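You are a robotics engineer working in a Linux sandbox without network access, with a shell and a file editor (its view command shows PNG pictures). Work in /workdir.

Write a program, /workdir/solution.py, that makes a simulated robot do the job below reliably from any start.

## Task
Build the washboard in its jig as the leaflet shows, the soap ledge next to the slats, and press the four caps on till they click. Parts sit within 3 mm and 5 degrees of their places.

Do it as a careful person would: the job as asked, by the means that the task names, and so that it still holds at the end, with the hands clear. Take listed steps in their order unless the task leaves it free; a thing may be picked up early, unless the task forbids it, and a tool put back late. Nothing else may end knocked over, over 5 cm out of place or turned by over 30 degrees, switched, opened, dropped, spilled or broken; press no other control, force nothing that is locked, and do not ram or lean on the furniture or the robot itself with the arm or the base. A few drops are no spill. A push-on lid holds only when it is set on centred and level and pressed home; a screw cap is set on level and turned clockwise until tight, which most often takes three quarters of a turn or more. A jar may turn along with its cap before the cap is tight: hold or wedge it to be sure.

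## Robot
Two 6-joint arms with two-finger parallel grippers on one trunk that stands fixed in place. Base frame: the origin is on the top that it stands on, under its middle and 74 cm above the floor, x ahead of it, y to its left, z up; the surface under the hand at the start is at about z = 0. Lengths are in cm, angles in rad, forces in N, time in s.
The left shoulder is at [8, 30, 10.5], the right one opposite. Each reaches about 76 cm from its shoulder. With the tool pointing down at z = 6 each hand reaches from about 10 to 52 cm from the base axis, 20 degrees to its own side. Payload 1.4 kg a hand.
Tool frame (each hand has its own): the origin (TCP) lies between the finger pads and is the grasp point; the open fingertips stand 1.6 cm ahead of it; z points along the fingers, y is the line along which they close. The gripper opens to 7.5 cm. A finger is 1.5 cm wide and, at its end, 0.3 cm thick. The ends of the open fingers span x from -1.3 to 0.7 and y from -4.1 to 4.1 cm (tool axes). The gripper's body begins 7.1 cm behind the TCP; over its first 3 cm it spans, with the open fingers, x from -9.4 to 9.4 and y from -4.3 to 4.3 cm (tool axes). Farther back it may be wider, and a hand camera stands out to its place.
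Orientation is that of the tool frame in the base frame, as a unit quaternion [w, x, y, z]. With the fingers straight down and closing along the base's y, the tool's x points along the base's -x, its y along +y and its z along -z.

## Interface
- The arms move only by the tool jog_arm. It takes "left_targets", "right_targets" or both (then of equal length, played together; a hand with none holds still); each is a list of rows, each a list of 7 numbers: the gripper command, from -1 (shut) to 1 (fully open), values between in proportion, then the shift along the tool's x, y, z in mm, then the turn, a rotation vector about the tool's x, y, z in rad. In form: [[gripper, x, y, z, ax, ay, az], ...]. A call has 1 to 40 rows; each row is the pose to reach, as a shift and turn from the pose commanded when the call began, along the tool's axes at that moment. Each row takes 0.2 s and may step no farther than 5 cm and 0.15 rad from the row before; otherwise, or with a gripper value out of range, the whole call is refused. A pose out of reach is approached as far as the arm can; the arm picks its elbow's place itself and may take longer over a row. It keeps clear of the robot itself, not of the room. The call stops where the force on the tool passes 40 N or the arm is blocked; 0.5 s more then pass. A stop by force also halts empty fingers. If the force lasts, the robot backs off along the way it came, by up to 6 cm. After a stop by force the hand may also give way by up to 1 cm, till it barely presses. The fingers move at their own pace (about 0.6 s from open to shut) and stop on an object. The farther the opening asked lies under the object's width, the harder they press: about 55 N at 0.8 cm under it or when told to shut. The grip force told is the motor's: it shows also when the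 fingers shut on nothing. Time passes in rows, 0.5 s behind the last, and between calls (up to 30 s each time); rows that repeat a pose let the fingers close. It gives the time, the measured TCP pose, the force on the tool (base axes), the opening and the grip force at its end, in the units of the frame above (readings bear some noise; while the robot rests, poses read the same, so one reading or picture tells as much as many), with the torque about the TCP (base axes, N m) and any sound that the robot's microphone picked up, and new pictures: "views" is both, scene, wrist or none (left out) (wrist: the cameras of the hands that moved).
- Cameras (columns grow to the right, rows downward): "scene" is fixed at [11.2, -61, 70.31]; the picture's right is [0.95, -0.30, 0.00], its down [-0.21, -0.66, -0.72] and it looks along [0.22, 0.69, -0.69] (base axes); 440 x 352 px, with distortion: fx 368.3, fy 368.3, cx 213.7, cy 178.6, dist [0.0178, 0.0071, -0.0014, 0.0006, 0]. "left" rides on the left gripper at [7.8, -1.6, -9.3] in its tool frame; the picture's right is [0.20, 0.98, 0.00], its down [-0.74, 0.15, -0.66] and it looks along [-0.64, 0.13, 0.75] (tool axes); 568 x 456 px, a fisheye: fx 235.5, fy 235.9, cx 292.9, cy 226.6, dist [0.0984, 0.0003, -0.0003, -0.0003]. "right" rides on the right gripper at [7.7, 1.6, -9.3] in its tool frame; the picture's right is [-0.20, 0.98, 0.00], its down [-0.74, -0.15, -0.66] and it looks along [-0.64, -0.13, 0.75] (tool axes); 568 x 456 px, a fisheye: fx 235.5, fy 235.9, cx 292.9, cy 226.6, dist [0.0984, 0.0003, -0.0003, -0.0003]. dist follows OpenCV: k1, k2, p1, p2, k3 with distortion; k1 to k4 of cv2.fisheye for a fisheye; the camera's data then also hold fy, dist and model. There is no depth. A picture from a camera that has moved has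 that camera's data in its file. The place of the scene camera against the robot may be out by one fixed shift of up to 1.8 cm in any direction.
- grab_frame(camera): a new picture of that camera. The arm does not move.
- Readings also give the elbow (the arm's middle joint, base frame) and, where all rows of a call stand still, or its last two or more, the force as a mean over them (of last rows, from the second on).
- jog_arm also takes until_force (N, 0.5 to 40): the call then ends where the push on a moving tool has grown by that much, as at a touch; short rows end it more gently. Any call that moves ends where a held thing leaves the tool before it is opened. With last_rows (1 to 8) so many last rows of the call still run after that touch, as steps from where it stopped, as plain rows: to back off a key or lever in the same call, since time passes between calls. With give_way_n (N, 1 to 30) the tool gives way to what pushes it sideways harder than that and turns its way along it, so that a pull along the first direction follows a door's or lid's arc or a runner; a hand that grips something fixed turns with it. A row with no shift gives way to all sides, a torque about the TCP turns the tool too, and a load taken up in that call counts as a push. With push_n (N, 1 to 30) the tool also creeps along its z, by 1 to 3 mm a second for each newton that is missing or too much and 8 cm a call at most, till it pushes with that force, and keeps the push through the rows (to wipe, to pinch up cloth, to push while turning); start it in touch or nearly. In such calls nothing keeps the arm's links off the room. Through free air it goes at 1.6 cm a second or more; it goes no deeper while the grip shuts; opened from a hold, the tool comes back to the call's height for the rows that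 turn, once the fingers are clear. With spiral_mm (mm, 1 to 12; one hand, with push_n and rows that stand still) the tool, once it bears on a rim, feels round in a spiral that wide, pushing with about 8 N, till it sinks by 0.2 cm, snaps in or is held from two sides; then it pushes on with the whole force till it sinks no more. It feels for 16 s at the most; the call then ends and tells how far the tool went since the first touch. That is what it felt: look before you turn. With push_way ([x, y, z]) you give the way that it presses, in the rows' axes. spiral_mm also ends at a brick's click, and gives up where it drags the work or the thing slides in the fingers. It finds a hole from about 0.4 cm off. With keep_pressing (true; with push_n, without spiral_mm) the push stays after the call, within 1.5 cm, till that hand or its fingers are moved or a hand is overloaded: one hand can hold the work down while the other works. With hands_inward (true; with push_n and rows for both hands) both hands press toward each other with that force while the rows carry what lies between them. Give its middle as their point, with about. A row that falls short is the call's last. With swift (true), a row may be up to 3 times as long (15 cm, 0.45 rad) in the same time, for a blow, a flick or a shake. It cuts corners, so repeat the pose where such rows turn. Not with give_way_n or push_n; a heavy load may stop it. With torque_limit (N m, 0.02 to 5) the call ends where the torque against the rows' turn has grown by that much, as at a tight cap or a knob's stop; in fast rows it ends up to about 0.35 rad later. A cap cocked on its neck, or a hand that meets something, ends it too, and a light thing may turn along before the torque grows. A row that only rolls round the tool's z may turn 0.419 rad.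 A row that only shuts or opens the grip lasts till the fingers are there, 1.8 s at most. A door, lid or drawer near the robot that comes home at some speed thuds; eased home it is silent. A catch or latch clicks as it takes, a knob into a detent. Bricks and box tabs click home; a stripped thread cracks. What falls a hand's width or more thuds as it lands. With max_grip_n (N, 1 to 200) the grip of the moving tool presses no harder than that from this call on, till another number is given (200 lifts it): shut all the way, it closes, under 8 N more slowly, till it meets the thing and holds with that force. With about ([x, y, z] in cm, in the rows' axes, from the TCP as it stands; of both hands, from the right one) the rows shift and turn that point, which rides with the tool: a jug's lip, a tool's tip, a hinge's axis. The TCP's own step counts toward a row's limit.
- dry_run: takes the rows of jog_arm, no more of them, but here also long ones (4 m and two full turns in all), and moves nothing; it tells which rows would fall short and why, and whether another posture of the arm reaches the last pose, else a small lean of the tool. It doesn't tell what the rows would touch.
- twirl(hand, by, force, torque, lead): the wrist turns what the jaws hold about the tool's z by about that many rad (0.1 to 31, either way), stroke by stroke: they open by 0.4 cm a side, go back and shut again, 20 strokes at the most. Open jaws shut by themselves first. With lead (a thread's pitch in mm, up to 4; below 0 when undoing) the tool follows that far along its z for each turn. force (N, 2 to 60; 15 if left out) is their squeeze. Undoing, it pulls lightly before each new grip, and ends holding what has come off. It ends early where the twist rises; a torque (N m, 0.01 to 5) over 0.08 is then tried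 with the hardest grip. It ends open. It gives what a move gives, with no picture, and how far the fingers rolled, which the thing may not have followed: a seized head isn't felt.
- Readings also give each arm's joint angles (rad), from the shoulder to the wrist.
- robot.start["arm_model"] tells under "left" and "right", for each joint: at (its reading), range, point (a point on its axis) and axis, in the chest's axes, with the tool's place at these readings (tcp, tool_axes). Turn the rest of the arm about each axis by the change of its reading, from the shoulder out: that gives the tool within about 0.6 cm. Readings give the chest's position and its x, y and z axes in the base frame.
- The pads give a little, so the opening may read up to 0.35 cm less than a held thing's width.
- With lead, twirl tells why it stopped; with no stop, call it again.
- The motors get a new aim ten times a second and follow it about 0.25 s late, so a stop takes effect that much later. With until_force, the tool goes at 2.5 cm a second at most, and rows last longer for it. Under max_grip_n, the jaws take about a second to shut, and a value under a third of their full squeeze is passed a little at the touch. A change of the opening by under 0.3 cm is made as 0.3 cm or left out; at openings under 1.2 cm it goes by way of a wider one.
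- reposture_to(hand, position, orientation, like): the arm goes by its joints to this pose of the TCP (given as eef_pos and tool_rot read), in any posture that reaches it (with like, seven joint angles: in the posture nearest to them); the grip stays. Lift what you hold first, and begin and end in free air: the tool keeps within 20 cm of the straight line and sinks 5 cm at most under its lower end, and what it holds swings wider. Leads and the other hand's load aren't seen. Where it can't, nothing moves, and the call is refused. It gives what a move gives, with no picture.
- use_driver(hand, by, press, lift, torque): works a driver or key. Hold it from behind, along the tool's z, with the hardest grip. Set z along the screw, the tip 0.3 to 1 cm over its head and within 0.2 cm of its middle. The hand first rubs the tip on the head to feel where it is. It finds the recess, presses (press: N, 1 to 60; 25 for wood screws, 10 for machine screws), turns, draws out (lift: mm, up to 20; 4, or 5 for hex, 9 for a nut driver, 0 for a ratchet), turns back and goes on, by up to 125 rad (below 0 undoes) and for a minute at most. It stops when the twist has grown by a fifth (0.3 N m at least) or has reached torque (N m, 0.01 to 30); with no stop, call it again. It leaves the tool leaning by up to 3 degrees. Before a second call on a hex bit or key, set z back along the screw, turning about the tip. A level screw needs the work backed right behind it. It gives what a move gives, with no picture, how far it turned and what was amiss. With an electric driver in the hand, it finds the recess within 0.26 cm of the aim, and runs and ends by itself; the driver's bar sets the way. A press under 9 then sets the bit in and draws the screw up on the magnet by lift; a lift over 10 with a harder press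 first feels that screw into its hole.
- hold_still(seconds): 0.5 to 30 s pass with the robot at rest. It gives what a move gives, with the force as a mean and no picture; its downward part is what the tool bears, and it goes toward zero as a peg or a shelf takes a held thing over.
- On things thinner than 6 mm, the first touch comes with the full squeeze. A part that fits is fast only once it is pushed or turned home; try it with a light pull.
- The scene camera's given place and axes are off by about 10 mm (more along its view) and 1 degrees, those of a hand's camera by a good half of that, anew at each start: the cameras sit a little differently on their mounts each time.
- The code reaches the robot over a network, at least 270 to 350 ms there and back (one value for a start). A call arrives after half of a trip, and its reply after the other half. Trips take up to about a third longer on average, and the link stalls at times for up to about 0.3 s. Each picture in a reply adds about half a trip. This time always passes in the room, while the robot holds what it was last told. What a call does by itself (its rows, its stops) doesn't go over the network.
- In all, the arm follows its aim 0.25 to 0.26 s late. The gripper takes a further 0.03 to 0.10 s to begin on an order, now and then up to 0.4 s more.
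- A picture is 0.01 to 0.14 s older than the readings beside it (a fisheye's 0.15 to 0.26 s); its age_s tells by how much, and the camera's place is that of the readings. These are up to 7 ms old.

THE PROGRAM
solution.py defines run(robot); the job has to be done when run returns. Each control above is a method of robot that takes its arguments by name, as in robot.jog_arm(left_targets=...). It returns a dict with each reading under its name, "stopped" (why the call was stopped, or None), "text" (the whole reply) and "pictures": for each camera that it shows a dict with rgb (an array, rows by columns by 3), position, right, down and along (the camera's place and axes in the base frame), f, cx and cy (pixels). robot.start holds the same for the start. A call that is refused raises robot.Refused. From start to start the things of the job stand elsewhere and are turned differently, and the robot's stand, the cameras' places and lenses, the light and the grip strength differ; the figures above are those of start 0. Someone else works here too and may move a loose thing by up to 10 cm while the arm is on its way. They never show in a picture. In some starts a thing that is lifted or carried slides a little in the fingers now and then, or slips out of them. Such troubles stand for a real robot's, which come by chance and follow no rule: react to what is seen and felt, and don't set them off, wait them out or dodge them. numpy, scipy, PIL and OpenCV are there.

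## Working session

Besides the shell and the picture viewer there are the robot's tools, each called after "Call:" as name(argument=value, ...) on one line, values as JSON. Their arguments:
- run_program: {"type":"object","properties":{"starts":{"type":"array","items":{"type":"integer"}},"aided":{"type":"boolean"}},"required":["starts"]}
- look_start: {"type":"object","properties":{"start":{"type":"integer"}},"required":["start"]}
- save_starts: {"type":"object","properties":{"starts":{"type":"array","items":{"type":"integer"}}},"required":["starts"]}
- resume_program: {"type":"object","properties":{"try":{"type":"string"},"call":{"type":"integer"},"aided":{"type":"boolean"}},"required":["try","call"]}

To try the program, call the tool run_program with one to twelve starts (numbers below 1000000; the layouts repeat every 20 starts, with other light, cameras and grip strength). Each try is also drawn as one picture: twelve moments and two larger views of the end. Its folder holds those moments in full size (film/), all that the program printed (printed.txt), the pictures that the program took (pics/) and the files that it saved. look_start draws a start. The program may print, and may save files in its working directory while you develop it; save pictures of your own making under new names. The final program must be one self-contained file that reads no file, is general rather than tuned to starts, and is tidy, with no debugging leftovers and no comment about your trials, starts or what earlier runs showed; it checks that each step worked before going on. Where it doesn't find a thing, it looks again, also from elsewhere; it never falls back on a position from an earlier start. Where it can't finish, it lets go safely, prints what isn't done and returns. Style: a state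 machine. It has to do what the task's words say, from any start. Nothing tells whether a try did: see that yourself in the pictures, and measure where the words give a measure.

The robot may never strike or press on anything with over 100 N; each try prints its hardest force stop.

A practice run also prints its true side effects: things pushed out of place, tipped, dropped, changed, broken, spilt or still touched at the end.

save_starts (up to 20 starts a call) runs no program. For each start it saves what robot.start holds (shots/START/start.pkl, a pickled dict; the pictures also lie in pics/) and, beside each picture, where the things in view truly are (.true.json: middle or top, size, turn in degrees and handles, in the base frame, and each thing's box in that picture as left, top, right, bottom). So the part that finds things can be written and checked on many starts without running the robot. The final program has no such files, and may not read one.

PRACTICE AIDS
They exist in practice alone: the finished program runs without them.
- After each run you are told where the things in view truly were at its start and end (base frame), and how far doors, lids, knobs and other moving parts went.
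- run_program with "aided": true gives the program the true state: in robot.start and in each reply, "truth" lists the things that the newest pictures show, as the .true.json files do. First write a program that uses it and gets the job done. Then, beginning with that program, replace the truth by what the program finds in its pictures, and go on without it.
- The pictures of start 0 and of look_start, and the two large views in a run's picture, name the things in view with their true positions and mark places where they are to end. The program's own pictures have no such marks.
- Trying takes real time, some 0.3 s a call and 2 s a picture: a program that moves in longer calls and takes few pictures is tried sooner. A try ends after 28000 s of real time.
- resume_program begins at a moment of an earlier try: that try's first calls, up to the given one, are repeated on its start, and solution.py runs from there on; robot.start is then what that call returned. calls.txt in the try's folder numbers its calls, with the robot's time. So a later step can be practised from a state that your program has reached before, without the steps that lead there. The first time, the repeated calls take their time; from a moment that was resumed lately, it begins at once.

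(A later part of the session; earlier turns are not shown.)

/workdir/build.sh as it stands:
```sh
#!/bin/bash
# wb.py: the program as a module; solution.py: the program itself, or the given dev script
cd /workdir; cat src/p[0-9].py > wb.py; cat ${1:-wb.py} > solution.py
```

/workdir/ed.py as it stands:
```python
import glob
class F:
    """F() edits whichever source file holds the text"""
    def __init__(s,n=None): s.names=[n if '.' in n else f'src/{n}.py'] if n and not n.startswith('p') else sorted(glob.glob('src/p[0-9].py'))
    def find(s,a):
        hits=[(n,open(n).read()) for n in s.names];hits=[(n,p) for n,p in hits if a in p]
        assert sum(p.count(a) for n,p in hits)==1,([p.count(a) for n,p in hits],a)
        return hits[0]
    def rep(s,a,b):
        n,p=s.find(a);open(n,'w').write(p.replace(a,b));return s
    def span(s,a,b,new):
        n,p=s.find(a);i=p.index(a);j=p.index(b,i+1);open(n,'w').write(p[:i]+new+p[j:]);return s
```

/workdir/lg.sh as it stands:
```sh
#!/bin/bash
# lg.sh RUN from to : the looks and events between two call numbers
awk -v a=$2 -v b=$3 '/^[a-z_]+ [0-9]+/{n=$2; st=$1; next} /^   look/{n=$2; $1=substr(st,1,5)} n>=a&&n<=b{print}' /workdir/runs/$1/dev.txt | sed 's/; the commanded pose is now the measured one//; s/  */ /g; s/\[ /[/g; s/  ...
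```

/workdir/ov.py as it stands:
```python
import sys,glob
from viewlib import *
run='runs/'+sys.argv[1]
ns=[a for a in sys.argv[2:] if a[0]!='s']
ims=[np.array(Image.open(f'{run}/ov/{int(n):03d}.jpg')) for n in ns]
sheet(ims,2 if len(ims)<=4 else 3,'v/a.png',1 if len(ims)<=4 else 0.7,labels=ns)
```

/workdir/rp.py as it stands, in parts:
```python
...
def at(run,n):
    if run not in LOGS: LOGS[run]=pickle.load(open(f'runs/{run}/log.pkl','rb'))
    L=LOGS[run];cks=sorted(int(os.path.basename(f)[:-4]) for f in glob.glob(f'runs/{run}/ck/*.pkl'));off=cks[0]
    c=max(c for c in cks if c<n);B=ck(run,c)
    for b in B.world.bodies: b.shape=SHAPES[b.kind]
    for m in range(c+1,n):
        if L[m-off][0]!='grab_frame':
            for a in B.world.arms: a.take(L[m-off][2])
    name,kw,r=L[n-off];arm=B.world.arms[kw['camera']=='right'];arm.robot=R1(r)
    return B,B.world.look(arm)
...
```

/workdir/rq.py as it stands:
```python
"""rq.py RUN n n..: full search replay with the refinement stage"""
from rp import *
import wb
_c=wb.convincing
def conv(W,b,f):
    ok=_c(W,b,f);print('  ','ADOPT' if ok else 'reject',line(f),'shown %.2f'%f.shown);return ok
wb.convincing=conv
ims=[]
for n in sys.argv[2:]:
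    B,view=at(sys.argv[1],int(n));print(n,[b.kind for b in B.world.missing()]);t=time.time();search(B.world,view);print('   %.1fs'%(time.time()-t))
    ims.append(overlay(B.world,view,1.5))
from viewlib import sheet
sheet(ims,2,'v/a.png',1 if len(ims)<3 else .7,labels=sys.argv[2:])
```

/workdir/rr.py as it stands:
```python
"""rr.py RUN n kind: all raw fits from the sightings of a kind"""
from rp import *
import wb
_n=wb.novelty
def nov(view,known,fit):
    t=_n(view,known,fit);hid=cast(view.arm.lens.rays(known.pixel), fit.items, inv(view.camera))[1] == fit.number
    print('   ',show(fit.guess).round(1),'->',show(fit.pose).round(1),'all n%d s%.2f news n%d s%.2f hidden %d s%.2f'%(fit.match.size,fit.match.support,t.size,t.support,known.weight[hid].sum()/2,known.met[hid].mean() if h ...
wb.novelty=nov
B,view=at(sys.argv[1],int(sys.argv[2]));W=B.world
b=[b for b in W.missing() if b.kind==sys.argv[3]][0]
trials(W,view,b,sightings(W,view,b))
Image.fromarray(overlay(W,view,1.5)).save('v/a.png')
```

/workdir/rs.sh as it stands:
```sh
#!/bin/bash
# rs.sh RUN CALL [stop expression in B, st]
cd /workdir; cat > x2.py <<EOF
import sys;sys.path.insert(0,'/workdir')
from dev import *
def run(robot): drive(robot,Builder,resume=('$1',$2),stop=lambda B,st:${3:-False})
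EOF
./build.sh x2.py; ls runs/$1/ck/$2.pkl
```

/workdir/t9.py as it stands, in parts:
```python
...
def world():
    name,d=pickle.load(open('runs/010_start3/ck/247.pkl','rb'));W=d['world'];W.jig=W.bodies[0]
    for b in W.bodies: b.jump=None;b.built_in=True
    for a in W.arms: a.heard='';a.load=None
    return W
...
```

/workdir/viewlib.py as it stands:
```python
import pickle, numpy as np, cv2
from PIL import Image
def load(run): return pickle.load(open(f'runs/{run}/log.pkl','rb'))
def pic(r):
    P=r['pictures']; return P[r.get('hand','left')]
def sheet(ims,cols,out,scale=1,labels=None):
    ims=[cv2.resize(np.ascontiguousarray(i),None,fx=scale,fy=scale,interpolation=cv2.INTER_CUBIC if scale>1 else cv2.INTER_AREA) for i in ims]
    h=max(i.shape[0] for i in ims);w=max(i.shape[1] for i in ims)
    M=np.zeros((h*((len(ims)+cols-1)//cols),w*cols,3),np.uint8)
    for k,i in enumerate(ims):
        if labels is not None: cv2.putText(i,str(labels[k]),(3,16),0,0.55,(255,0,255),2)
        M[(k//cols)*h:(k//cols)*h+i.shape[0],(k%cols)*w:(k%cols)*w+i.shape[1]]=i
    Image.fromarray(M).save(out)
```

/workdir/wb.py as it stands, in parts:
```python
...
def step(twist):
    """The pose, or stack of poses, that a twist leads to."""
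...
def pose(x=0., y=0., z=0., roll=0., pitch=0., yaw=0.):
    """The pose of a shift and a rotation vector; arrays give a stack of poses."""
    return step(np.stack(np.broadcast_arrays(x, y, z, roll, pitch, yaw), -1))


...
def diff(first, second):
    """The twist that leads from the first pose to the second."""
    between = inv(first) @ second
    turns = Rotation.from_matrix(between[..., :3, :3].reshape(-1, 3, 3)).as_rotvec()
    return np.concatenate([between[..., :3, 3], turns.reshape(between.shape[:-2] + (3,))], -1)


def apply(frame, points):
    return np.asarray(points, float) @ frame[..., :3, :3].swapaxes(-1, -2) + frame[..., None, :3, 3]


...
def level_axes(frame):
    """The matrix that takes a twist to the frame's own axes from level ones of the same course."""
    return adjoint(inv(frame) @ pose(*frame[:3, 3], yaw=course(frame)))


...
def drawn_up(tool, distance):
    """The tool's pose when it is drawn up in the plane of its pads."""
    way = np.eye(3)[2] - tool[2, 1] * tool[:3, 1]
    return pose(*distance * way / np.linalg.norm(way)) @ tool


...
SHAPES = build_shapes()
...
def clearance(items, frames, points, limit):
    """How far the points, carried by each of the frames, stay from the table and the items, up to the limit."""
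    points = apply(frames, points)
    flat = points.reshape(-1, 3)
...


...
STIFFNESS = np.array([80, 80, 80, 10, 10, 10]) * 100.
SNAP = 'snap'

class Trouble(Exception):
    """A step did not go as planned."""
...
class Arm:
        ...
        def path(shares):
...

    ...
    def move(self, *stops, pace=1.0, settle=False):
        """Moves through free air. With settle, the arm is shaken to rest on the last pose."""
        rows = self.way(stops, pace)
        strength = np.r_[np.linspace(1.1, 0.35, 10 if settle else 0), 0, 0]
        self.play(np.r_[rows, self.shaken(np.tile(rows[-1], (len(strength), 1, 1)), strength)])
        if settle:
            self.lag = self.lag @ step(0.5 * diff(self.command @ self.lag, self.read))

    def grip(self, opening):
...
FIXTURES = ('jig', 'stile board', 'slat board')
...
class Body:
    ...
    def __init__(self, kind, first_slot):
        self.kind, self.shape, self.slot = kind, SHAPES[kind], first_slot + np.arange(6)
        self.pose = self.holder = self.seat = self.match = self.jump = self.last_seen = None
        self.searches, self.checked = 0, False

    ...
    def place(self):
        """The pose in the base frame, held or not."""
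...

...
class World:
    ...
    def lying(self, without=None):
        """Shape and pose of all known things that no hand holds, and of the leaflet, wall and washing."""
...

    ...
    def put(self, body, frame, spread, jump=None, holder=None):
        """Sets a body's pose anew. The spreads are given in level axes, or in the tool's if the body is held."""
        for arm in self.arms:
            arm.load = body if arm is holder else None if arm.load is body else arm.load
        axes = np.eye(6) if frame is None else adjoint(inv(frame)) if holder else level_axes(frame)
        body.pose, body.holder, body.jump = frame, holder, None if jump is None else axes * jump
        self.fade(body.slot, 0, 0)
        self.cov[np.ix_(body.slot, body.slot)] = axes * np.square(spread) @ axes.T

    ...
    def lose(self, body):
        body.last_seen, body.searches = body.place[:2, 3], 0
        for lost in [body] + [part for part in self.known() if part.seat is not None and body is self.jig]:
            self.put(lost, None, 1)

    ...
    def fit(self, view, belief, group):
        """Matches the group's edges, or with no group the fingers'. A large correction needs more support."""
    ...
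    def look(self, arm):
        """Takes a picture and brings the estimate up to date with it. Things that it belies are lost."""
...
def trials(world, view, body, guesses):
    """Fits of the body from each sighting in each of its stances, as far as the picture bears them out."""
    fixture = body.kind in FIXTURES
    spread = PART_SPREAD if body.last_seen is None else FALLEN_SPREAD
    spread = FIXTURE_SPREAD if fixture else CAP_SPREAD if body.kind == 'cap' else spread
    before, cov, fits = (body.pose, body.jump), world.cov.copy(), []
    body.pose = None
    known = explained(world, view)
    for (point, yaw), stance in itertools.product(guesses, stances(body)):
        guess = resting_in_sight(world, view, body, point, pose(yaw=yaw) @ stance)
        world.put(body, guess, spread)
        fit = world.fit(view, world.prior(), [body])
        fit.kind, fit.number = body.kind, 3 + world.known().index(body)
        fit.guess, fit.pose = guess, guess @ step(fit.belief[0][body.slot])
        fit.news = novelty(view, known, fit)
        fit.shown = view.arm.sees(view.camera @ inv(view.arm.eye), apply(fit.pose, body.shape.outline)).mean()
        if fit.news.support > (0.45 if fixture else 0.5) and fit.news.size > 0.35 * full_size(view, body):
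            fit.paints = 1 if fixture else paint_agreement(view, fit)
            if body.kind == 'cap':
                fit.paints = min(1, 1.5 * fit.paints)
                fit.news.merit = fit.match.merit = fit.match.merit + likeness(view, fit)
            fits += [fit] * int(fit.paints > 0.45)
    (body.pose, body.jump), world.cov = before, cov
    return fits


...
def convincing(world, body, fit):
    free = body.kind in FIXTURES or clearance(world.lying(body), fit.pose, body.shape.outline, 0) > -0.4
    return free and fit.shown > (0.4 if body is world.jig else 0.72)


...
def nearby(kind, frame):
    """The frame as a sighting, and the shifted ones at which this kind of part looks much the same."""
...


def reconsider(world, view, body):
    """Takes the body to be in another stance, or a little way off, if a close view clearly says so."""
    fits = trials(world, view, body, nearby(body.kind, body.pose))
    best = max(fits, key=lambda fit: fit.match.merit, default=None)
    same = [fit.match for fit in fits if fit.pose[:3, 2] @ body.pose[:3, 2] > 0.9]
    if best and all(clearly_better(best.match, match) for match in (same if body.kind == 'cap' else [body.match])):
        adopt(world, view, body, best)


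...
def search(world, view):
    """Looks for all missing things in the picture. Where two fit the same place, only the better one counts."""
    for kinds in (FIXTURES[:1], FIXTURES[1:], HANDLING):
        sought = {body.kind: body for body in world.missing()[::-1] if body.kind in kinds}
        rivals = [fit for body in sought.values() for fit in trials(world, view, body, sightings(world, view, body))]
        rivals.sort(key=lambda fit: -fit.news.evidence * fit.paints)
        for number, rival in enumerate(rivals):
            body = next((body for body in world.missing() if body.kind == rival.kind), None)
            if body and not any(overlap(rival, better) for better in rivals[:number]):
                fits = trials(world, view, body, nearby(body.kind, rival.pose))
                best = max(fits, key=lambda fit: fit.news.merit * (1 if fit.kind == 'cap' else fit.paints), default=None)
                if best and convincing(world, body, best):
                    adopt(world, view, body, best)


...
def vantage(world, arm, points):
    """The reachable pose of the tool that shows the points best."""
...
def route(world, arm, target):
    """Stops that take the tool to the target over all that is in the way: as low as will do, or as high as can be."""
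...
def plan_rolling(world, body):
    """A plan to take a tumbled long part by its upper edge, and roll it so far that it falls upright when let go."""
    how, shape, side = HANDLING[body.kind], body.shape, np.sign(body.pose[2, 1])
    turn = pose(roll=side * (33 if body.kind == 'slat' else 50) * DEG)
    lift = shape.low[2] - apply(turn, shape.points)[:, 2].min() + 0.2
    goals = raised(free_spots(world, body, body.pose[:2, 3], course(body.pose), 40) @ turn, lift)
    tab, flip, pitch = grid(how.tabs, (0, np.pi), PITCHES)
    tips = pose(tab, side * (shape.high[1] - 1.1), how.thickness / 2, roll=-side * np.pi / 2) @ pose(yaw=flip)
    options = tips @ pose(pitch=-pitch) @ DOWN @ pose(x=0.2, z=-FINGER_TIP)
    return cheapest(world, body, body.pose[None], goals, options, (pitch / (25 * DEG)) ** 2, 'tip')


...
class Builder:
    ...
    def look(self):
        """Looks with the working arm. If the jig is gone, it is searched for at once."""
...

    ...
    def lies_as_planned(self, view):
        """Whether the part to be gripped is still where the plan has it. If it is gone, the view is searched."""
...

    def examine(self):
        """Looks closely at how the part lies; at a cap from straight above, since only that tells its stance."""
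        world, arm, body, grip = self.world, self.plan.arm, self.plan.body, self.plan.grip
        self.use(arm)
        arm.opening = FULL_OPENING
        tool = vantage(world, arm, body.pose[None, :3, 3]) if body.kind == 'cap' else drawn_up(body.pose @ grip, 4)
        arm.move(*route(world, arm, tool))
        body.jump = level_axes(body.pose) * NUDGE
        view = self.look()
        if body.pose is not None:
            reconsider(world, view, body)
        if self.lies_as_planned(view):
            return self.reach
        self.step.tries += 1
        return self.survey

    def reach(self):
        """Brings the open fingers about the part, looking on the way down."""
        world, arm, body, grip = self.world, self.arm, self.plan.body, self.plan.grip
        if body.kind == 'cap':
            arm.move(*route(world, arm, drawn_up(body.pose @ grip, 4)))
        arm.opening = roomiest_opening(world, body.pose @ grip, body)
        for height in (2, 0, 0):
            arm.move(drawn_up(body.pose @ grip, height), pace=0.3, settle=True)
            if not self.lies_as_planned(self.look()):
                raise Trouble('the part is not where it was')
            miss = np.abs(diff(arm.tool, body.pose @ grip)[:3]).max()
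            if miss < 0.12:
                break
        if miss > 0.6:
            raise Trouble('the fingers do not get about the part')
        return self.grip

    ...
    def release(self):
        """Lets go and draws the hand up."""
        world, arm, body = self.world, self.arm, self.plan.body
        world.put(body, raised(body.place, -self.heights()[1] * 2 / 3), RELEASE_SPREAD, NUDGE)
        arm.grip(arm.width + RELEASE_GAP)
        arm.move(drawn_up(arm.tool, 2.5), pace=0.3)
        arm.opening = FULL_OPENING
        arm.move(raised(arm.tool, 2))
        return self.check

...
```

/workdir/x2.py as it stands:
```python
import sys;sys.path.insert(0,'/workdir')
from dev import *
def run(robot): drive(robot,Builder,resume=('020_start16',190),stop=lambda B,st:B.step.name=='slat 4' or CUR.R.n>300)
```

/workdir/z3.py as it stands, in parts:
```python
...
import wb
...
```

```bash
cd /workdir && W=150 ./lg.sh 024_start16 190 330 | head -90
```

```text
 LOSE slat [32.9 -6.8 6.3 -.3 .2 -91.1] n155 s.77
find 196 r
 found slat [38.8 -.7 6.2 58. .4 89.9] n129 s.55
== slat 3 left tip at [38.8 -.7 6.2 58. .4 89.9] cost 1.0 grip [-7.9 1.8 .4 -90. -0. -.1] t 560.0
exami 201 l slat n101 s.42 off [-.1 -.29 4.54 -2.31 1.34 -.07] j308 s.61
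reach 203 l slat n83 s.33 off [.02 -.03 2.04 .19 .4 -.09] j254 s.64
 LOSE slat [38.9 -.7 5.7 55.8 .9 91.4] n83 s.33
 TROUBLE slat 3, reach: the part is not where it was
find 208 l
find 210 l
find 213 l
 found slat [28.7 8.5 2.3 59.1 .5 -2.4] n262 s.55
== slat 3 right seat at [25.2 -25.7 1.6 -.3 0. -91.2] cost 1.0 grip [1.6 -0. 2.7 -0. -8. 180.] t 614.6
exami 216 r slat n155 s.69 off [.35 -.09 4.2 -.23 -.56 -.64] j108 s.74
reach 218 r slat n161 s.70 off [.33 -.14 2.04 .21 -.02 .09] j106 s.73
reach 220 r slat n152 s.71 off [-.06 -.06 .07 .01 -.13 -.08] j79 s.68
carry 223 r slat n154 s.76 off [23.04 -6.41 .52 -.64 -.02 -.1] G [-.08 .01 -.03 .05 .25 .04] j117 s.72
carry 225 r slat n117 s.66 off [.19 -.04 3.04 .81 -.16 .12] G [-.08 .01 -.03 .05 .25 .04] j561 s.58
align 227 r slat n131 s.51 off [-.25 .07 2.55 1.31 .82 -.12] G [-.08 .01 -.03 .05 .25 .04] j533 s.58
align 229 r slat n133 s.48 off [-.31 .14 2.53 1.35 1.14 -.1] G [-.08 .01 -.03 .05 .25 .04] j528 s.58
lower 232 r slat n148 s.65 off [-.7 .34 2.26 2.53 -5.59 .16] G [.13 -0. -.25 -.05 -8.19 .4] j324 s.59
align 234 r slat n144 s.62 off [-.93 .49 2.87 2.29 1.09 .23] G [.1 .01 -.28 .09 -8.96 .53] j386 s.49
 WEAK j386 s.49
align 236 r slat n151 s.59 off [-1.08 .58 2.96 2.53 2.74 .25] G [.1 .01 -.28 .09 -8.96 .53] j350 s.49
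 WEAK j350 s.49
 TROUBLE slat 3, align: the part does not get over its seat
carry 238 r slat n151 s.61 off [-24.17 -3.78 3.85 1.81 2.15 .31] G [.1 .01 -.28 .09 -8.96 .53] j342 s.58
carry 240 r slat n178 s.74 off [.74 -.74 .17 -2.81 .69 -.07] G [.13 -.02 -.06 -.07 -6.14 .24] j100 s.69
align 242 r slat n166 s.76 off [.68 -.69 .11 -1.88 .1 -.23] G [.09 -.02 -.04 -.01 -4.53 .17] j103 s.68
align 244 r slat n158 s.79 off [.61 -.59 .08 -1.6 .03 -.33] G [.04 -.02 -.03 -.05 -3.06 .17] j103 s.72
lower 246 r slat n156 s.77 off [.54 -.41 .02 -.85 -1.18 -.36] G [.04 -.02 -.03 -.05 -3.06 .17] j103 s.72
check 250 r slat n149 s.75 off [.55 -.32 .04 -.89 -.47 -.78] j110 s.73
== slat 3 right seat at [35.7 -26.5 1.7 -.9 -.5 -91.4] cost .7 grip [1.4 0. 2.6 0. -0. 180.] t 726.6
exami 252 r slat n153 s.72 off [-.64 -.1 2.35 .57 -.58 -.16] j95 s.73
reach 254 r slat n153 s.65 off [-.47 -.01 .3 1.17 -1.02 .14] j82 s.77
reach 256 r slat n154 s.64 off [-.43 0. -.08 -.29 -1.18 -.14] j84 s.76
reach 258 r slat n152 s.66 off [-.43 -0. -.07 -.32 -1.03 -.21] j86 s.77
carry 261 r slat n152 s.67 off [23.4 4.15 -.26 -1.94 .25 -.33] G [-.49 0. .09 .05 1.21 .2] j80 s.71
carry 263 r slat n122 s.56 off [.35 .83 2.77 2.71 -.27 .95] G [-.49 0. .09 .05 1.21 .2] j414 s.72
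align 265 r slat n124 s.58 off [.36 .89 2.68 3.22 -.34 .6] G [-.49 0. .09 .05 1.21 .2] j409 s.72
align 267 r slat n123 s.60 off [.32 .92 2.4 3.31 -2.44 .8] G [-.45 .01 -.05 .15 -1.05 .37] j413 s.71
 TROUBLE slat 3, align: the part does not get over its seat
carry 269 r slat n121 s.60 off [-22.83 .41 3.33 2.62 -2.77 -.01] G [-.45 .01 -.05 .15 -1.05 .37] j410 s.72
carry 271 r slat n119 s.74 off [-1.21 -.26 1.76 -1.57 12.37 -1.33] G [-.66 -.02 .37 -.16 9.49 .25] j139 s.71
align 273 r slat n109 s.70 off [-.99 .03 1.66 .65 11.96 -1.71] G [-1.13 -.03 .7 -.22 20.41 .27] j85 s.72
align 275 r slat n109 s.71 off [.69 .37 .86 1.15 6.44 -.27] G [-1.32 -.02 .79 -.17 29.08 .17] j79 s.70
lower 277 r slat n97 s.73 off [.68 .33 .85 .85 6.37 -.08] G [-1.44 -.03 1.1 -.16 36.84 .1] j83 s.67
check 281 r slat n151 s.62 off [.72 -.62 .95 1.68 6.81 -.88] j38 s.66
== slat 3 right seat at [31.4 -26.7 2.6 1.6 6.9 -91.6] cost 1.1 grip [1.6 -0. 2.7 -0. -8. 180.] t 809.2
exami 283 r slat n200 s.62 off [1.41 -.89 1.03 6.26 -1.05 3.51] j57 s.74
== slat 3 right seat at [30.6 -26.9 2.9 1.3 7.7 -94.6] cost 1.1 grip [1.6 0. 2.7 0. -8. 180.] t 814.2
exami 285 r slat n229 s.60 off [1.44 -1.64 1.26 5.27 -.38 1.41] j58 s.74
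reach 287 r slat n252 s.30 off [.86 -1.53 -.65 5.12 .1 .68] j132 s.72
 LOSE slat [30.6 -26.9 2.9 1. 8.1 -94.6] n252 s.30
 TROUBLE slat 3, reach: the part is not where it was
find 291 r
 found slat [32.8 -26.8 1.6 -6.9 -.6 69.8] n147 s.82
== slat 3 right seat at [32.8 -26.8 1.6 -6.9 -.6 69.8] cost 1.2 grip [-1.6 0. 2.7 0. -8. 0.] t 835.2
exami 293 r slat n192 s.67 off [.72 -1.19 2.67 -2.36 -.08 1.83] j204 s.75
reach 295 r slat n193 s.69 off [.5 -.84 1.12 1.73 .43 .65] j140 s.72
reach 297 r slat n210 s.64 off [.49 -.84 1.08 .64 .74 -.07] j140 s.73
reach 299 r slat n211 s.64 off [.49 -.84 1.08 .33 .83 -.14] j143 s.75
 TROUBLE slat 3, reach: the fingers do not get about the part
```

```bash
cd /workdir && python rr.py 024_start16 196 slat | awk '{print}' | sort -t's' -k4 | cut -c1-150 | grep -v "news n[0-9]* s0.[0-4]"; python rq.py 024_start16 196 208 210 213
```

```text
    [ 32.7  -8.9   3.7 -85.1   4.9 176. ] -> [ 32.9  -8.9   3.9 -83.5   5.1 137.5] all n70 s0.43 news n109 s0.50 hidden 62 s0.40
    [ 37.8  -2.8   5.8 -59.    0.1 -89.9] -> [ 37.9  -2.7   5.8 -68.9   0.7 -88.5] all n73 s0.53 news n138 s0.50 hidden 93 s0.54
    [ 38.9  -3.1   5.5  59.    1.3 -92.1] -> [ 38.8  -2.7   5.4  63.6   1.1 -92.9] all n92 s0.48 news n161 s0.52 hidden 91 s0.49
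    [39.  -4.5  6.1 56.   0.4 90.5] -> [38.9 -4.2  6.  53.6 -0.3 89.9] all n78 s0.50 news n157 s0.52 hidden 91 s0.49
    [39.  -3.   6.1 56.   0.4 90.6] -> [38.8 -2.7  6.  59.2  0.  89.8] all n63 s0.57 news n142 s0.55 hidden 88 s0.48
    [ 31.1  -8.8   3.9  55.7   4.9 -86.8] -> [ 31.3  -9.    4.1  61.4   4.8 -85.7] all n116 s0.51 news n148 s0.59 hidden 52 s0.30
    [31.1 -8.8  3.5 58.7  4.9 77.9] -> [31.6 -8.8  3.7 71.5  4.1 73.6] all n65 s0.51 news n108 s0.59 hidden 55 s0.30
    [31.8 -8.9  2.9 -0.   6.7 86. ] -> [31.9 -8.5  3.1 -3.3  7.7 86.5] all n88 s0.54 news n114 s0.60 hidden 50 s0.31
    [ 32.6  -8.9   3.6 -58.7   4.9  94.1] -> [ 32.5  -9.1   3.5 -67.9   5.2  98.8] all n124 s0.60 news n162 s0.62 hidden 65 s0.34
    [31.  -8.8  3.7 85.1  4.9 -4. ] -> [ 31.1  -8.3   3.8  83.2   4.6 -51.8] all n69 s0.67 news n106 s0.67 hidden 50 s0.31
    [  32.6   -8.9    3.9  -55.7    4.9 -101.2] -> [  32.5   -9.2    3.9  -61.8    5.1 -103.7] all n86 s0.62 news n124 s0.67 hidden 54 s0.27
196 ['slat']
   ADOPT slat [38.8 -0.7  6.2 58.   0.4 89.9] news 129 s0.55 m-0.6 all 54 s0.50 m-2.6 paints 0.52 shown 0.78
   3.4s
208 ['slat']
   1.8s
210 ['slat']
   1.7s
213 ['slat']
   ADOPT slat [28.7  8.5  2.3 59.1  0.5 -2.4] news 262 s0.55 m-0.2 all 153 s0.60 m7.9 paints 0.46 shown 1.00
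   3.6s
```

View /workdir/v/a.png

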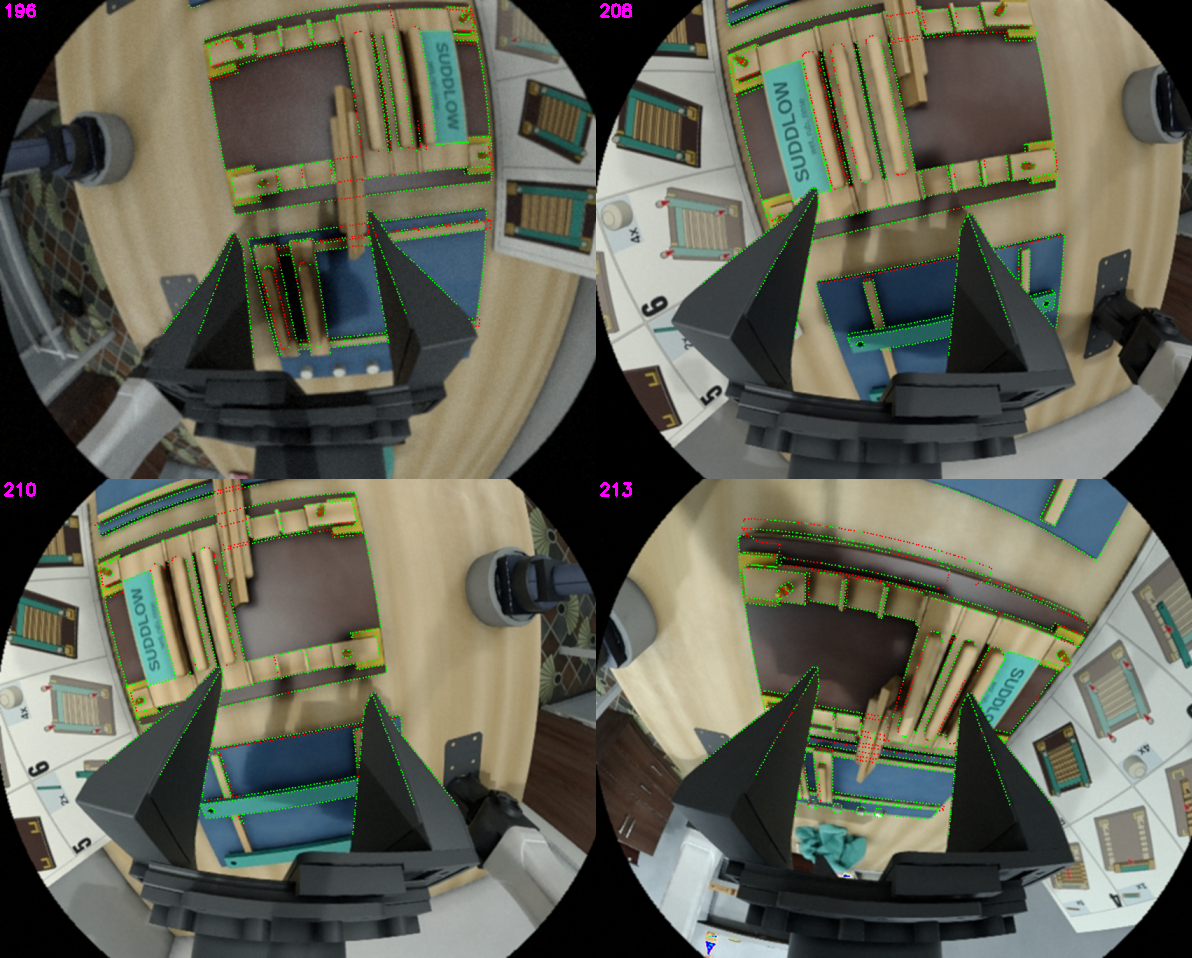

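```bash
cd /workdir && cat > lag.py <<'EOF'
import glob,os,sys
from z3 import *
for run in sys.argv[1:]:
    cks=sorted(int(os.path.basename(f)[:-4]) for f in glob.glob(f'runs/{run}/ck/*.pkl'));rows={0:[],1:[]};res=[]
    for c in cks:
        name,d=pickle.load(open(f'runs/{run}/ck/{c}.pkl','rb'))
        if name in('align','lower','grip'):
            a=d['arm'];t=diff(np.eye(4),a.lag);R=a.read[:3,:3]
            rows[a.name=='right'].append(np.r_[R@t[:3],R@t[3:]*57.3]);e=diff(a.command@a.lag,a.read);res.append(np.r_[R@e[:3],R@e[3:]*57.3])
    for k,r in rows.items():
        if r: r=np.array(r);print(run,k,len(r),'min',r.min(0).round(2),'max',r.max(0).round(2))
    print('    residual 50/90/max',np.percentile(np.linalg.norm(np.array(res)[:,:3],axis=1),[50,90,100]).round(2))
EOF
python lag.py 020_start4 020_start10 020_start15 020_start16 024_start16
```

```text
020_start4 0 6 min [-0.15  0.02 -0.42 -0.13  0.07 -0.01] max [-0.01  0.13 -0.02  0.21  0.4   0.11]
020_start4 1 48 min [-0.11 -0.11 -0.33 -0.36 -0.61 -0.38] max [0.3  0.09 0.01 0.08 0.34 0.07]
    residual 50/90/max [0.08 0.17 0.5 ]
020_start10 0 70 min [-0.12 -0.07 -0.31 -0.1  -0.1  -0.15] max [0.05 0.08 0.   0.33 0.45 0.17]
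020_start10 1 40 min [-0.19 -0.1  -0.48 -0.52 -0.07 -0.02] max [0.04 0.08 0.03 0.07 0.79 0.27]
    residual 50/90/max [0.11 1.23 1.34]
020_start15 0 37 min [-0.12  0.02 -0.26 -0.05 -0.07 -0.18] max [0.12 0.22 0.06 0.43 0.42 0.03]
020_start15 1 27 min [-0.13 -0.16 -0.34 -0.63 -0.1  -0.12] max [0.05 0.09 0.12 0.18 0.57 0.17]
    residual 50/90/max [0.09 0.5  1.2 ]
020_start16 0 24 min [-0.07 -0.01 -0.21 -0.13 -0.46 -0.2 ] max [0.21 0.12 0.07 0.23 0.28 0.06]
020_start16 1 60 min [-0.08 -0.1  -0.41 -0.43 -0.31 -0.17] max [0.17 0.12 0.12 0.01 0.4  0.39]
    residual 50/90/max [0.1  1.06 1.28]
024_start16 1 10 min [-0.03 -0.22 -0.02 -0.79 -5.09  0.03] max [1.39 0.68 2.43 1.97 0.11 1.27]
    residual 50/90/max [0.46 1.16 2.67]
```

```bash
cd /workdir && cat > e1.py <<'EOF'
from ed import F
f=F()
f.rep("fits += [fit] * int(fit.paints > 0.45)","fits += [fit] * int(fit.paints > (0.45 if body.kind == 'cap' else 0.2))")
f.rep('''    free = body.kind in FIXTURES or clearance(world.lying(body), fit.pose, body.shape.outline, 0) > -0.4
    return free and fit.shown > (0.4 if body is world.jig else 0.72)''','''    """Whether enough of a fit is in view, and for a part, whether it matches well and lies clear of other things."""
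    if body.kind in FIXTURES:
        return fit.shown > (0.4 if body is world.jig else 0.72)
    good = body.kind == 'cap' or (fit.news.support > 0.62 and fit.paints > 0.5)
    return good and fit.shown > 0.72 and clearance(world.lying(body), fit.pose, body.shape.outline, 0) > -0.4''')
f.rep('''    fits = trials(world, view, body, nearby(body.kind, body.pose))
    best =''','''    fits = [fit for fit in trials(world, view, body, nearby(body.kind, body.pose)) if fit.paints > 0.45]
    best =''')
f.rep('''                fits = trials(world, view, body, nearby(body.kind, rival.pose))
                best = max(fits, key=lambda fit: fit.news.merit * (1 if fit.kind == 'cap' else fit.paints), default=None)
                if best''','''                best = refined(world, view, body, rival.pose)
                if best''')
f.rep('def reconsider(world, view, body):','''def refined(world, view, body, frame):
    """The best fit about the frame, which is followed for as long as it moves on; None if there is none."""
    def worth(fit):
        return fit.news.merit * (1 if fit.kind == 'cap' else fit.paints)

    best = None
    for _ in range(3):
        best = max(filter(None, [best, *trials(world, view, body, nearby(body.kind, frame))]), key=worth, default=None)
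        if not best or np.linalg.norm((best.pose - frame)[:3, 3]) < 0.5:
            break
        frame = best.pose
    return best


def reconsider(world, view, body):''')
f.rep('''        body.last_seen, body.searches = body.place[:2, 3], 0
        for lost''','''        """Forgets a body's pose. If it was last found without being handled since, the same search goes on."""
        if body.last_seen is None or body.handled:
            body.last_seen, body.searches, body.handled = body.place[:2, 3], 0, False
        for lost''')
f.rep("self.searches, self.checked = 0, False","self.searches, self.checked, self.handled = 0, False, False")
f.rep('''        body.pose, body.holder, body.jump = frame, holder, None if jump is None else axes * jump
''','''        body.pose, body.holder, body.jump = frame, holder, None if jump is None else axes * jump
        body.handled |= bool(holder)
''')
f.rep('''            self.lag = self.lag @ step(0.5 * diff(self.command @ self.lag, self.read))
''','''            rest = diff(self.command @ self.lag, self.read)
            if np.linalg.norm(rest[:3]) > 1.2:
                raise Trouble('something is in the way')
            self.lag = step(np.clip(diff(np.eye(4), self.lag) + rest / 2, -MOST_LAG, MOST_LAG))
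''')
f.rep("SNAP = 'snap'","MOST_LAG = np.repeat([0.5, 0.015], 3)\nSNAP = 'snap'")
F('dev.py').rep("            b.shape=SHAPES[b.kind]\n","            b.shape=SHAPES[b.kind];b.__dict__.setdefault('handled',bool(b.holder))\n")
F('rp.py').rep("    for b in B.world.bodies: b.shape=SHAPES[b.kind]\n","    for b in B.world.bodies: b.shape=SHAPES[b.kind];b.__dict__.setdefault('handled',bool(b.holder))\n")
EOF
python e1.py && ./build.sh && python rq.py 024_start16 196 208 210 213 291 && python rq.py 023_start16 196 212 214 217 221
```

```text
196 ['slat']
   ADOPT slat [ 31.7 -10.8   3.7  63.9  -0.6  87.5] news 157 s0.73 m28.3 all 126 s0.72 m21.8 paints 0.83 shown 1.00
   5.5s
208 ['slat']
   reject slat [ 32.4 -10.9   3.9 -65.1   1.2 -95.8] news 115 s0.67 m13.8 all 85 s0.68 m10.7 paints 0.89 shown 0.49
   6.8s
210 ['slat']
   1.9s
213 ['slat']
   reject slat [28.7  8.5  2.3 59.1  0.5 -2.4] news 262 s0.55 m-0.2 all 153 s0.60 m7.9 paints 0.46 shown 1.00
   3.8s
291 ['slat']
   ADOPT slat [ 32.8 -26.8   1.6  -6.9  -0.6  69.8] news 147 s0.82 m39.4 all 139 s0.81 m36.6 paints 0.82 shown 0.96
   3.8s
196 ['slat']
   ADOPT slat [ 32.4 -10.9   4.  -61.8  -0.3 -93.4] news 128 s0.76 m26.7 all 88 s0.74 m17.1 paints 0.83 shown 1.00
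   6.1s
212 ['slat']
   2.2s
214 ['slat']
   2.0s
217 ['slat']
   reject slat [28.4  9.   2.4 79.5  0.3 -3.2] news 194 s0.55 m0.5 all 108 s0.59 m3.9 paints 0.51 shown 1.00
   7.1s
221 ['slat']
   ADOPT slat [ 31.7 -10.8   3.7  63.6   0.5  85.3] news 164 s0.72 m27.8 all 125 s0.74 m23.8 paints 0.84 shown 1.00
   5.7s
```

```bash
cd /workdir && ./rs.sh 020_start16 190 "B.step.name=='slat 4' or CUR.R.n>280"
```

```text
runs/020_start16/ck/190.pkl
```

Call:
resume_program(try="020_start16", call=190)

```text
start 16: the program ran to its end; ended at 776 s after 77 calls; force stops 0; side effects: none; picture: runs/025_start16/film.png
truly, at the start (base frame, cm): notched stile middle [31.9, 27.2, 3.3], turned -92.0 degrees; cover strip middle [32.1, 32.4, 2.1], turned -92.0 degrees; notched stile middle [28.7, 16.7, 3.3], turned 85.0 degrees; cover strip middle [31.7, 22.0, 2.1], turned -92.0 degrees; ribbed slat middle [21.2, -25.0, 2.4], turned -90.0 degrees; ribbed slat middle [25.6, -25.0, 2.4], turned -90.0 degrees; ribbed slat middle [30.0, -25.0, 2.4], turned -90.0 degrees; ribbed slat middle [34.4, -25.0, 2.4], turned -90.0 degrees; ribbed slat middle [38.8, -25.0, 2.4], turned -90.0 degrees; name board middle [45.1, -25.0, 2.4], turned -90.0 degrees; stud cap middle [22.8, -37.8, 1.6], turned 90.0 degrees; stud cap middle [27.8, -37.8, 1.6], turned 90.0 degrees; stud cap middle [32.8, -37.8, 1.6], turned 90.0 degrees; stud cap middle [36.5, -37.6, 1.6], turned -18.0 degrees; slat board middle [33.8, -28.0, 0.8], turned -90.0 degrees; stile board middle [31.8, 24.6, 0.8], turned -92.0 degrees
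truly, at the end (base frame, cm): notched stile middle [33.4, -9.4, 3.5], turned -90.0 degrees; cover strip middle [32.1, 32.4, 2.1], turned -92.0 degrees; notched stile middle [33.5, 5.3, 3.5], turned -90.0 degrees; cover strip middle [31.7, 22.0, 2.1], turned -92.0 degrees; ribbed slat middle [21.2, -25.0, 2.4], turned -90.0 degrees; ribbed slat middle [31.8, -1.9, 3.4], turned -90.0 degrees; ribbed slat middle [34.8, -1.9, 3.4], turned -90.0 degrees; ribbed slat middle [37.7, -2.0, 3.4], turned -90.0 degrees; ribbed slat middle [37.4, -21.3, 2.2], turned 177.0 degrees; name board middle [42.2, -1.9, 3.4], turned -90.0 degrees; stud cap middle [22.8, -37.8, 1.6], turned 90.0 degrees; stud cap middle [27.8, -37.8, 1.6], turned 90.0 degrees; stud cap middle [32.8, -37.8, 1.6], turned 90.0 degrees; stud cap middle [36.5, -37.6, 1.6], turned -18.0 degrees; washboard jig middle [33.5, -2.0, 1.3], turned -90.0 degrees; stile board middle [31.8, 24.6, 0.8], turned -92.0 degrees
```

```bash
cd /workdir && W=150 ./lg.sh 025_start16 190 330 | head -60
```

```text
 LOSE slat [32.9 -6.8 6.3 -.3 .2 -91.1] n155 s.77
find 196 r
 found slat [31.7 -10.8 3.7 64. -0. 86.3] n155 s.72
== slat 3 left tip at [31.7 -10.8 3.7 64. -0. 86.3] cost .6 grip [8.1 1.8 .3 90. 0. 139.1] t 560.2
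exami 201 l slat n89 s.62 off [.19 .07 4.09 -.61 -.15 .62] j229 s.78
 RECONSIDER slat [32.2 -10.4 4.4 -56.7 -.9 -92.] n184 s.66
== slat 3 right tip at [32.2 -10.4 4.4 -56.7 -.9 -92.] cost 1.2 grip [7.3 -1.8 .3 90. -0. 1.2] t 579.7
exami 206 r slat n133 s.56 off [.74 0. 4.43 -.79 .79 -.45] j272 s.77
 RECONSIDER slat [30.5 -12.9 4.5 69.3 -7.9 114.8] n219 s.71
== slat 3 left tip at [30.5 -12.9 4.5 69.3 -7.9 114.8] cost .9 grip [8.1 1.8 .4 90. 0. 156.7] t 595.2
exami 210 l slat n72 s.46 off [-.03 -.15 4.24 -.05 .3 .42] j285 s.78
 RECONSIDER slat [32.3 -13.5 3.6 -61. -10.1 -70.] n141 s.67
== slat 3 left tip at [32.3 -13.5 3.6 -61. -10.1 -70.] cost 1.1 grip [8.1 -1.8 .4 -90. -0. 157.3] t 609.9
exami 212 l slat n93 s.56 off [-.29 .03 3.65 -1.79 .5 -.14] j231 s.79
 RECONSIDER slat [32.2 -11.2 4.4 -57.5 -5.7 -81.5] n199 s.67
== slat 3 left tip at [32.2 -11.2 4.4 -57.5 -5.7 -81.5] cost 1.0 grip [8.1 -1.8 .3 -90. -0. 156.6] t 615.8
exami 214 l slat n85 s.64 off [-.15 .17 3.82 -1.52 -.24 -.31] j221 s.78
 RECONSIDER slat [32.3 -10.7 4.1 -61.9 -.3 -92.8] n155 s.72
== slat 3 right tip at [32.3 -10.7 4.1 -61.9 -.3 -92.8] cost 1.2 grip [7.3 -1.8 .4 90. -0. -.7] t 621.6
exami 219 r slat n141 s.58 off [.54 -.17 4.25 .55 .42 -.18] j288 s.75
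reach 221 r slat n157 s.55 off [.35 -.28 2.07 .21 .1 .61] j239 s.75
reach 223 r slat n186 s.56 off [-.07 .12 -.56 -.92 -.69 -1.15] j199 s.71
reach 225 r slat n190 s.54 off [.11 .18 -.29 -.87 -.6 -1.6] j239 s.74
carry 228 r slat n178 s.50 off [-5.79 7.67 9.24 -64.64 -94.25 24.88] G [-.12 -.16 .09 .2 .07 -.42] j291 s.76
carry 231 r slat n141 s.55 off [0. -.96 1.15 -.59 .14 .4] G [-.12 -.16 .09 .2 .07 -.42] j126 s.75
align 233 r slat n148 s.58 off [.07 -.06 .18 -.02 -.5 -.48] G [-.13 .09 .03 .53 -.29 -.65] j121 s.74
lower 235 r slat n146 s.63 off [-.03 -.01 -.12 -.03 .24 .02] G [-.13 .09 .03 .53 -.29 -.65] j120 s.74
 LOSE slat [37. -23.1 1.8 -33. .2 -3.3] n146 s.63
check 239 r
find 241 r
 found slat [37.1 -22.8 1.6 -41.9 .2 -3.7] n95 s.78
== slat 3 right seat at [25.2 -25.8 1.6 -.3 0. -91.3] cost 1.0 grip [1.6 0. 2.7 0. -8. 180.] t 701.7
exami 245 r slat n154 s.69 off [.49 -.2 4.19 .36 -.47 -.5] j116 s.78
reach 247 r slat n158 s.72 off [.2 -.19 2.09 .53 -.09 -.48] j122 s.73
reach 249 r slat n154 s.70 off [-.03 -.03 .12 .48 -.08 .07] j88 s.68
reach 251 r slat n153 s.70 off [-.06 -.12 .07 .17 -.02 .21] j85 s.69
carry 254 r slat n156 s.73 off [23.08 -6.67 .43 -1.05 -.09 -.46] G [-.06 0. -.04 -.07 .15 -.25] j116 s.72
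carry 256 r slat n126 s.70 off [.06 -.13 1.84 -.34 -.27 .15] G [-.06 0. -.04 -.07 .15 -.25] j588 s.64
align 258 r slat n131 s.69 off [.02 -.18 1.2 -.19 -.02 .13] G [-.06 0. -.04 -.07 .15 -.25] j576 s.65
align 260 r slat n127 s.69 off [.22 -.23 1.23 -.35 -1.81 .12] G [.02 -.01 -.04 -.13 -1.39 -.01] j572 s.65
lower 263 r slat n134 s.69 off [.01 -0. .24 .45 .08 -.17] G [.02 -.01 -.04 -.13 -1.39 -.01] j569 s.65
check 267 r slat n123 s.69 off [-0. -.01 .08 .78 -.41 -.18] j548 s.63
== slat 4 left seat at [20.8 -25.7 1.6 -0. .1 -91.2] cost 1.5 grip [-5.1 0. 2.7 0. -24. 0.] t 775.8
```

```bash
cd /workdir && python ov.py 025_start16 206 219 225 235 239 241
```

```text
(no output)
```

View /workdir/v/a.png

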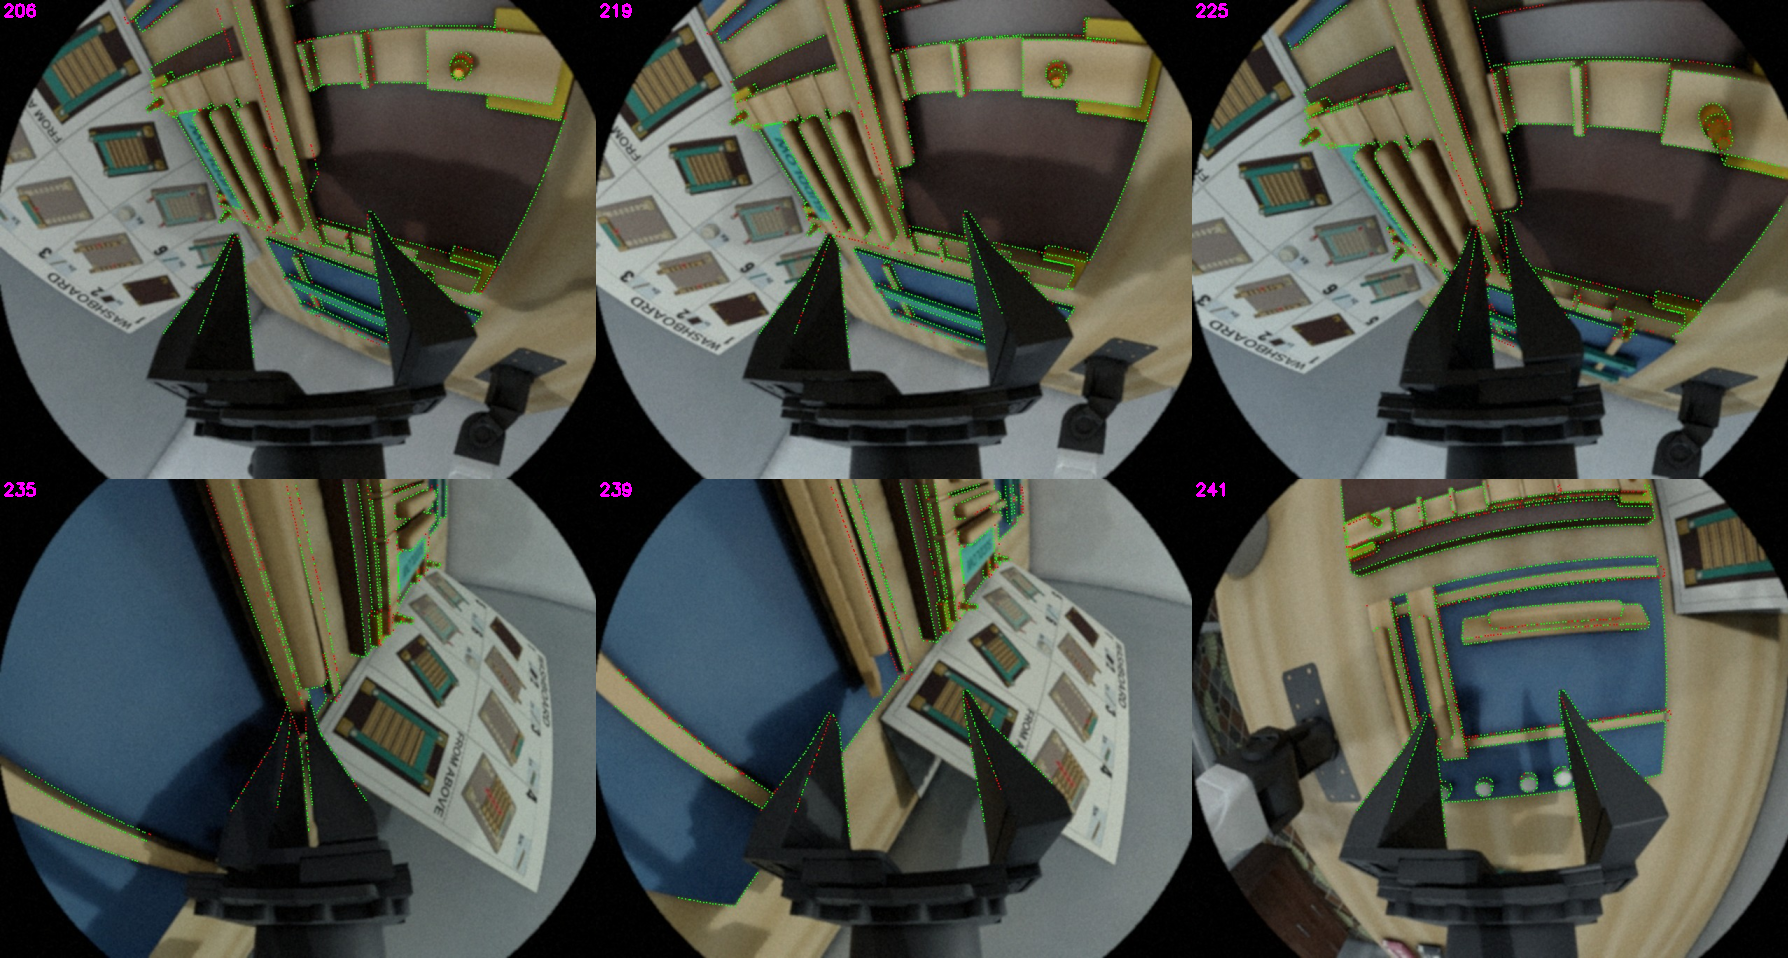

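```bash
cd /workdir && cat > e1.py <<'EOF'
from ed import F
f=F()
f.span('''    def examine(self):''','''        arm.opening = roomiest_opening''','''    def examine(self):
        """Looks closely at how the part lies. The stance of a cap or a tumbled part shows only from above."""
        world, arm, body = self.world, self.plan.arm, self.plan.body
        self.use(arm)
        arm.opening, overhead = FULL_OPENING, body.kind == 'cap' or body.tumbled
        spine = apply(body.pose, np.outer([-1, 0, 1], (body.shape.high[0], 0, 0)))
        tool = vantage(world, arm, spine) if overhead else drawn_up(body.pose @ self.plan.grip, 4)
        arm.move(*route(world, arm, tool))
        body.jump = level_axes(body.pose) * NUDGE
        view = self.look()
        if body.pose is not None:
            reconsider(world, view, body)
        if self.lies_as_planned(view):
            return self.hover if overhead else self.reach
        self.step.tries += 1
        return self.survey

    def hover(self):
        self.arm.move(*route(self.world, self.arm, drawn_up(self.plan.body.pose @ self.plan.grip, 4)))
        return self.reach

    def reach(self):
        """Brings the open fingers about the part, looking on the way down."""
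        world, arm, body, grip = self.world, self.arm, self.plan.body, self.plan.grip
''')
f.rep('''        """Lets go and draws the hand up."""''','''        """Lets go and draws the hand up. Slanted fingers first back off level, so that they don't lift the part."""''')
f.rep('''        arm.move(drawn_up(arm.tool, 2.5), pace=0.3)
''','''        back = pose(*(drawn_up(arm.tool, 1.8) - arm.tool)[:2, 3]) @ arm.tool
        arm.move(back, drawn_up(back, 2.5), pace=0.3)
''')
f.rep("(33 if body.kind == 'slat' else 50)","(28 if body.kind == 'slat' else 50)")
EOF
python e1.py && ./rs.sh 020_start16 190 "B.step.name=='slat 4' or CUR.R.n>280"
```

```text
runs/020_start16/ck/190.pkl
```

Call:
resume_program(try="020_start16", call=190)

```text
start 16: the program ran to its end; ended at 712 s after 58 calls; force stops 0; side effects: none; picture: runs/026_start16/film.png
truly, at the start (base frame, cm): notched stile middle [31.9, 27.2, 3.3], turned -92.0 degrees; cover strip middle [32.1, 32.4, 2.1], turned -92.0 degrees; notched stile middle [28.7, 16.7, 3.3], turned 85.0 degrees; cover strip middle [31.7, 22.0, 2.1], turned -92.0 degrees; ribbed slat middle [21.2, -25.0, 2.4], turned -90.0 degrees; ribbed slat middle [25.6, -25.0, 2.4], turned -90.0 degrees; ribbed slat middle [30.0, -25.0, 2.4], turned -90.0 degrees; ribbed slat middle [34.4, -25.0, 2.4], turned -90.0 degrees; ribbed slat middle [38.8, -25.0, 2.4], turned -90.0 degrees; name board middle [45.1, -25.0, 2.4], turned -90.0 degrees; stud cap middle [22.8, -37.8, 1.6], turned 90.0 degrees; stud cap middle [27.8, -37.8, 1.6], turned 90.0 degrees; stud cap middle [32.8, -37.8, 1.6], turned 90.0 degrees; stud cap middle [36.5, -37.6, 1.6], turned -18.0 degrees; slat board middle [33.8, -28.0, 0.8], turned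 -90.0 degrees; stile board middle [31.8, 24.6, 0.8], turned -92.0 degrees
truly, at the end (base frame, cm): notched stile middle [33.5, -9.3, 3.5], turned -90.0 degrees; cover strip middle [32.1, 32.4, 2.1], turned -92.0 degrees; notched stile middle [33.5, 5.3, 3.5], turned -90.0 degrees; cover strip middle [31.7, 22.0, 2.1], turned -92.0 degrees; ribbed slat middle [21.2, -25.0, 2.4], turned -90.0 degrees; ribbed slat middle [31.8, -1.9, 3.4], turned -90.0 degrees; ribbed slat middle [34.8, -1.9, 3.4], turned -90.0 degrees; ribbed slat middle [37.8, -2.0, 3.4], turned -90.0 degrees; ribbed slat middle [39.3, -27.5, 2.0], turned -165.0 degrees; name board middle [42.2, -1.9, 3.4], turned -90.0 degrees; stud cap middle [22.8, -37.8, 1.6], turned 90.0 degrees; stud cap middle [27.8, -37.8, 1.6], turned 90.0 degrees; stud cap middle [32.8, -37.8, 1.6], turned 90.0 degrees; stud cap middle [36.5, -37.6, 1.6], turned -18.0 degrees; washboard jig middle [33.5, -2.0, 1.3], turned -90.0 degrees; stile board middle [31.8, 24.6, 0.8], turned -92.0 degrees
```

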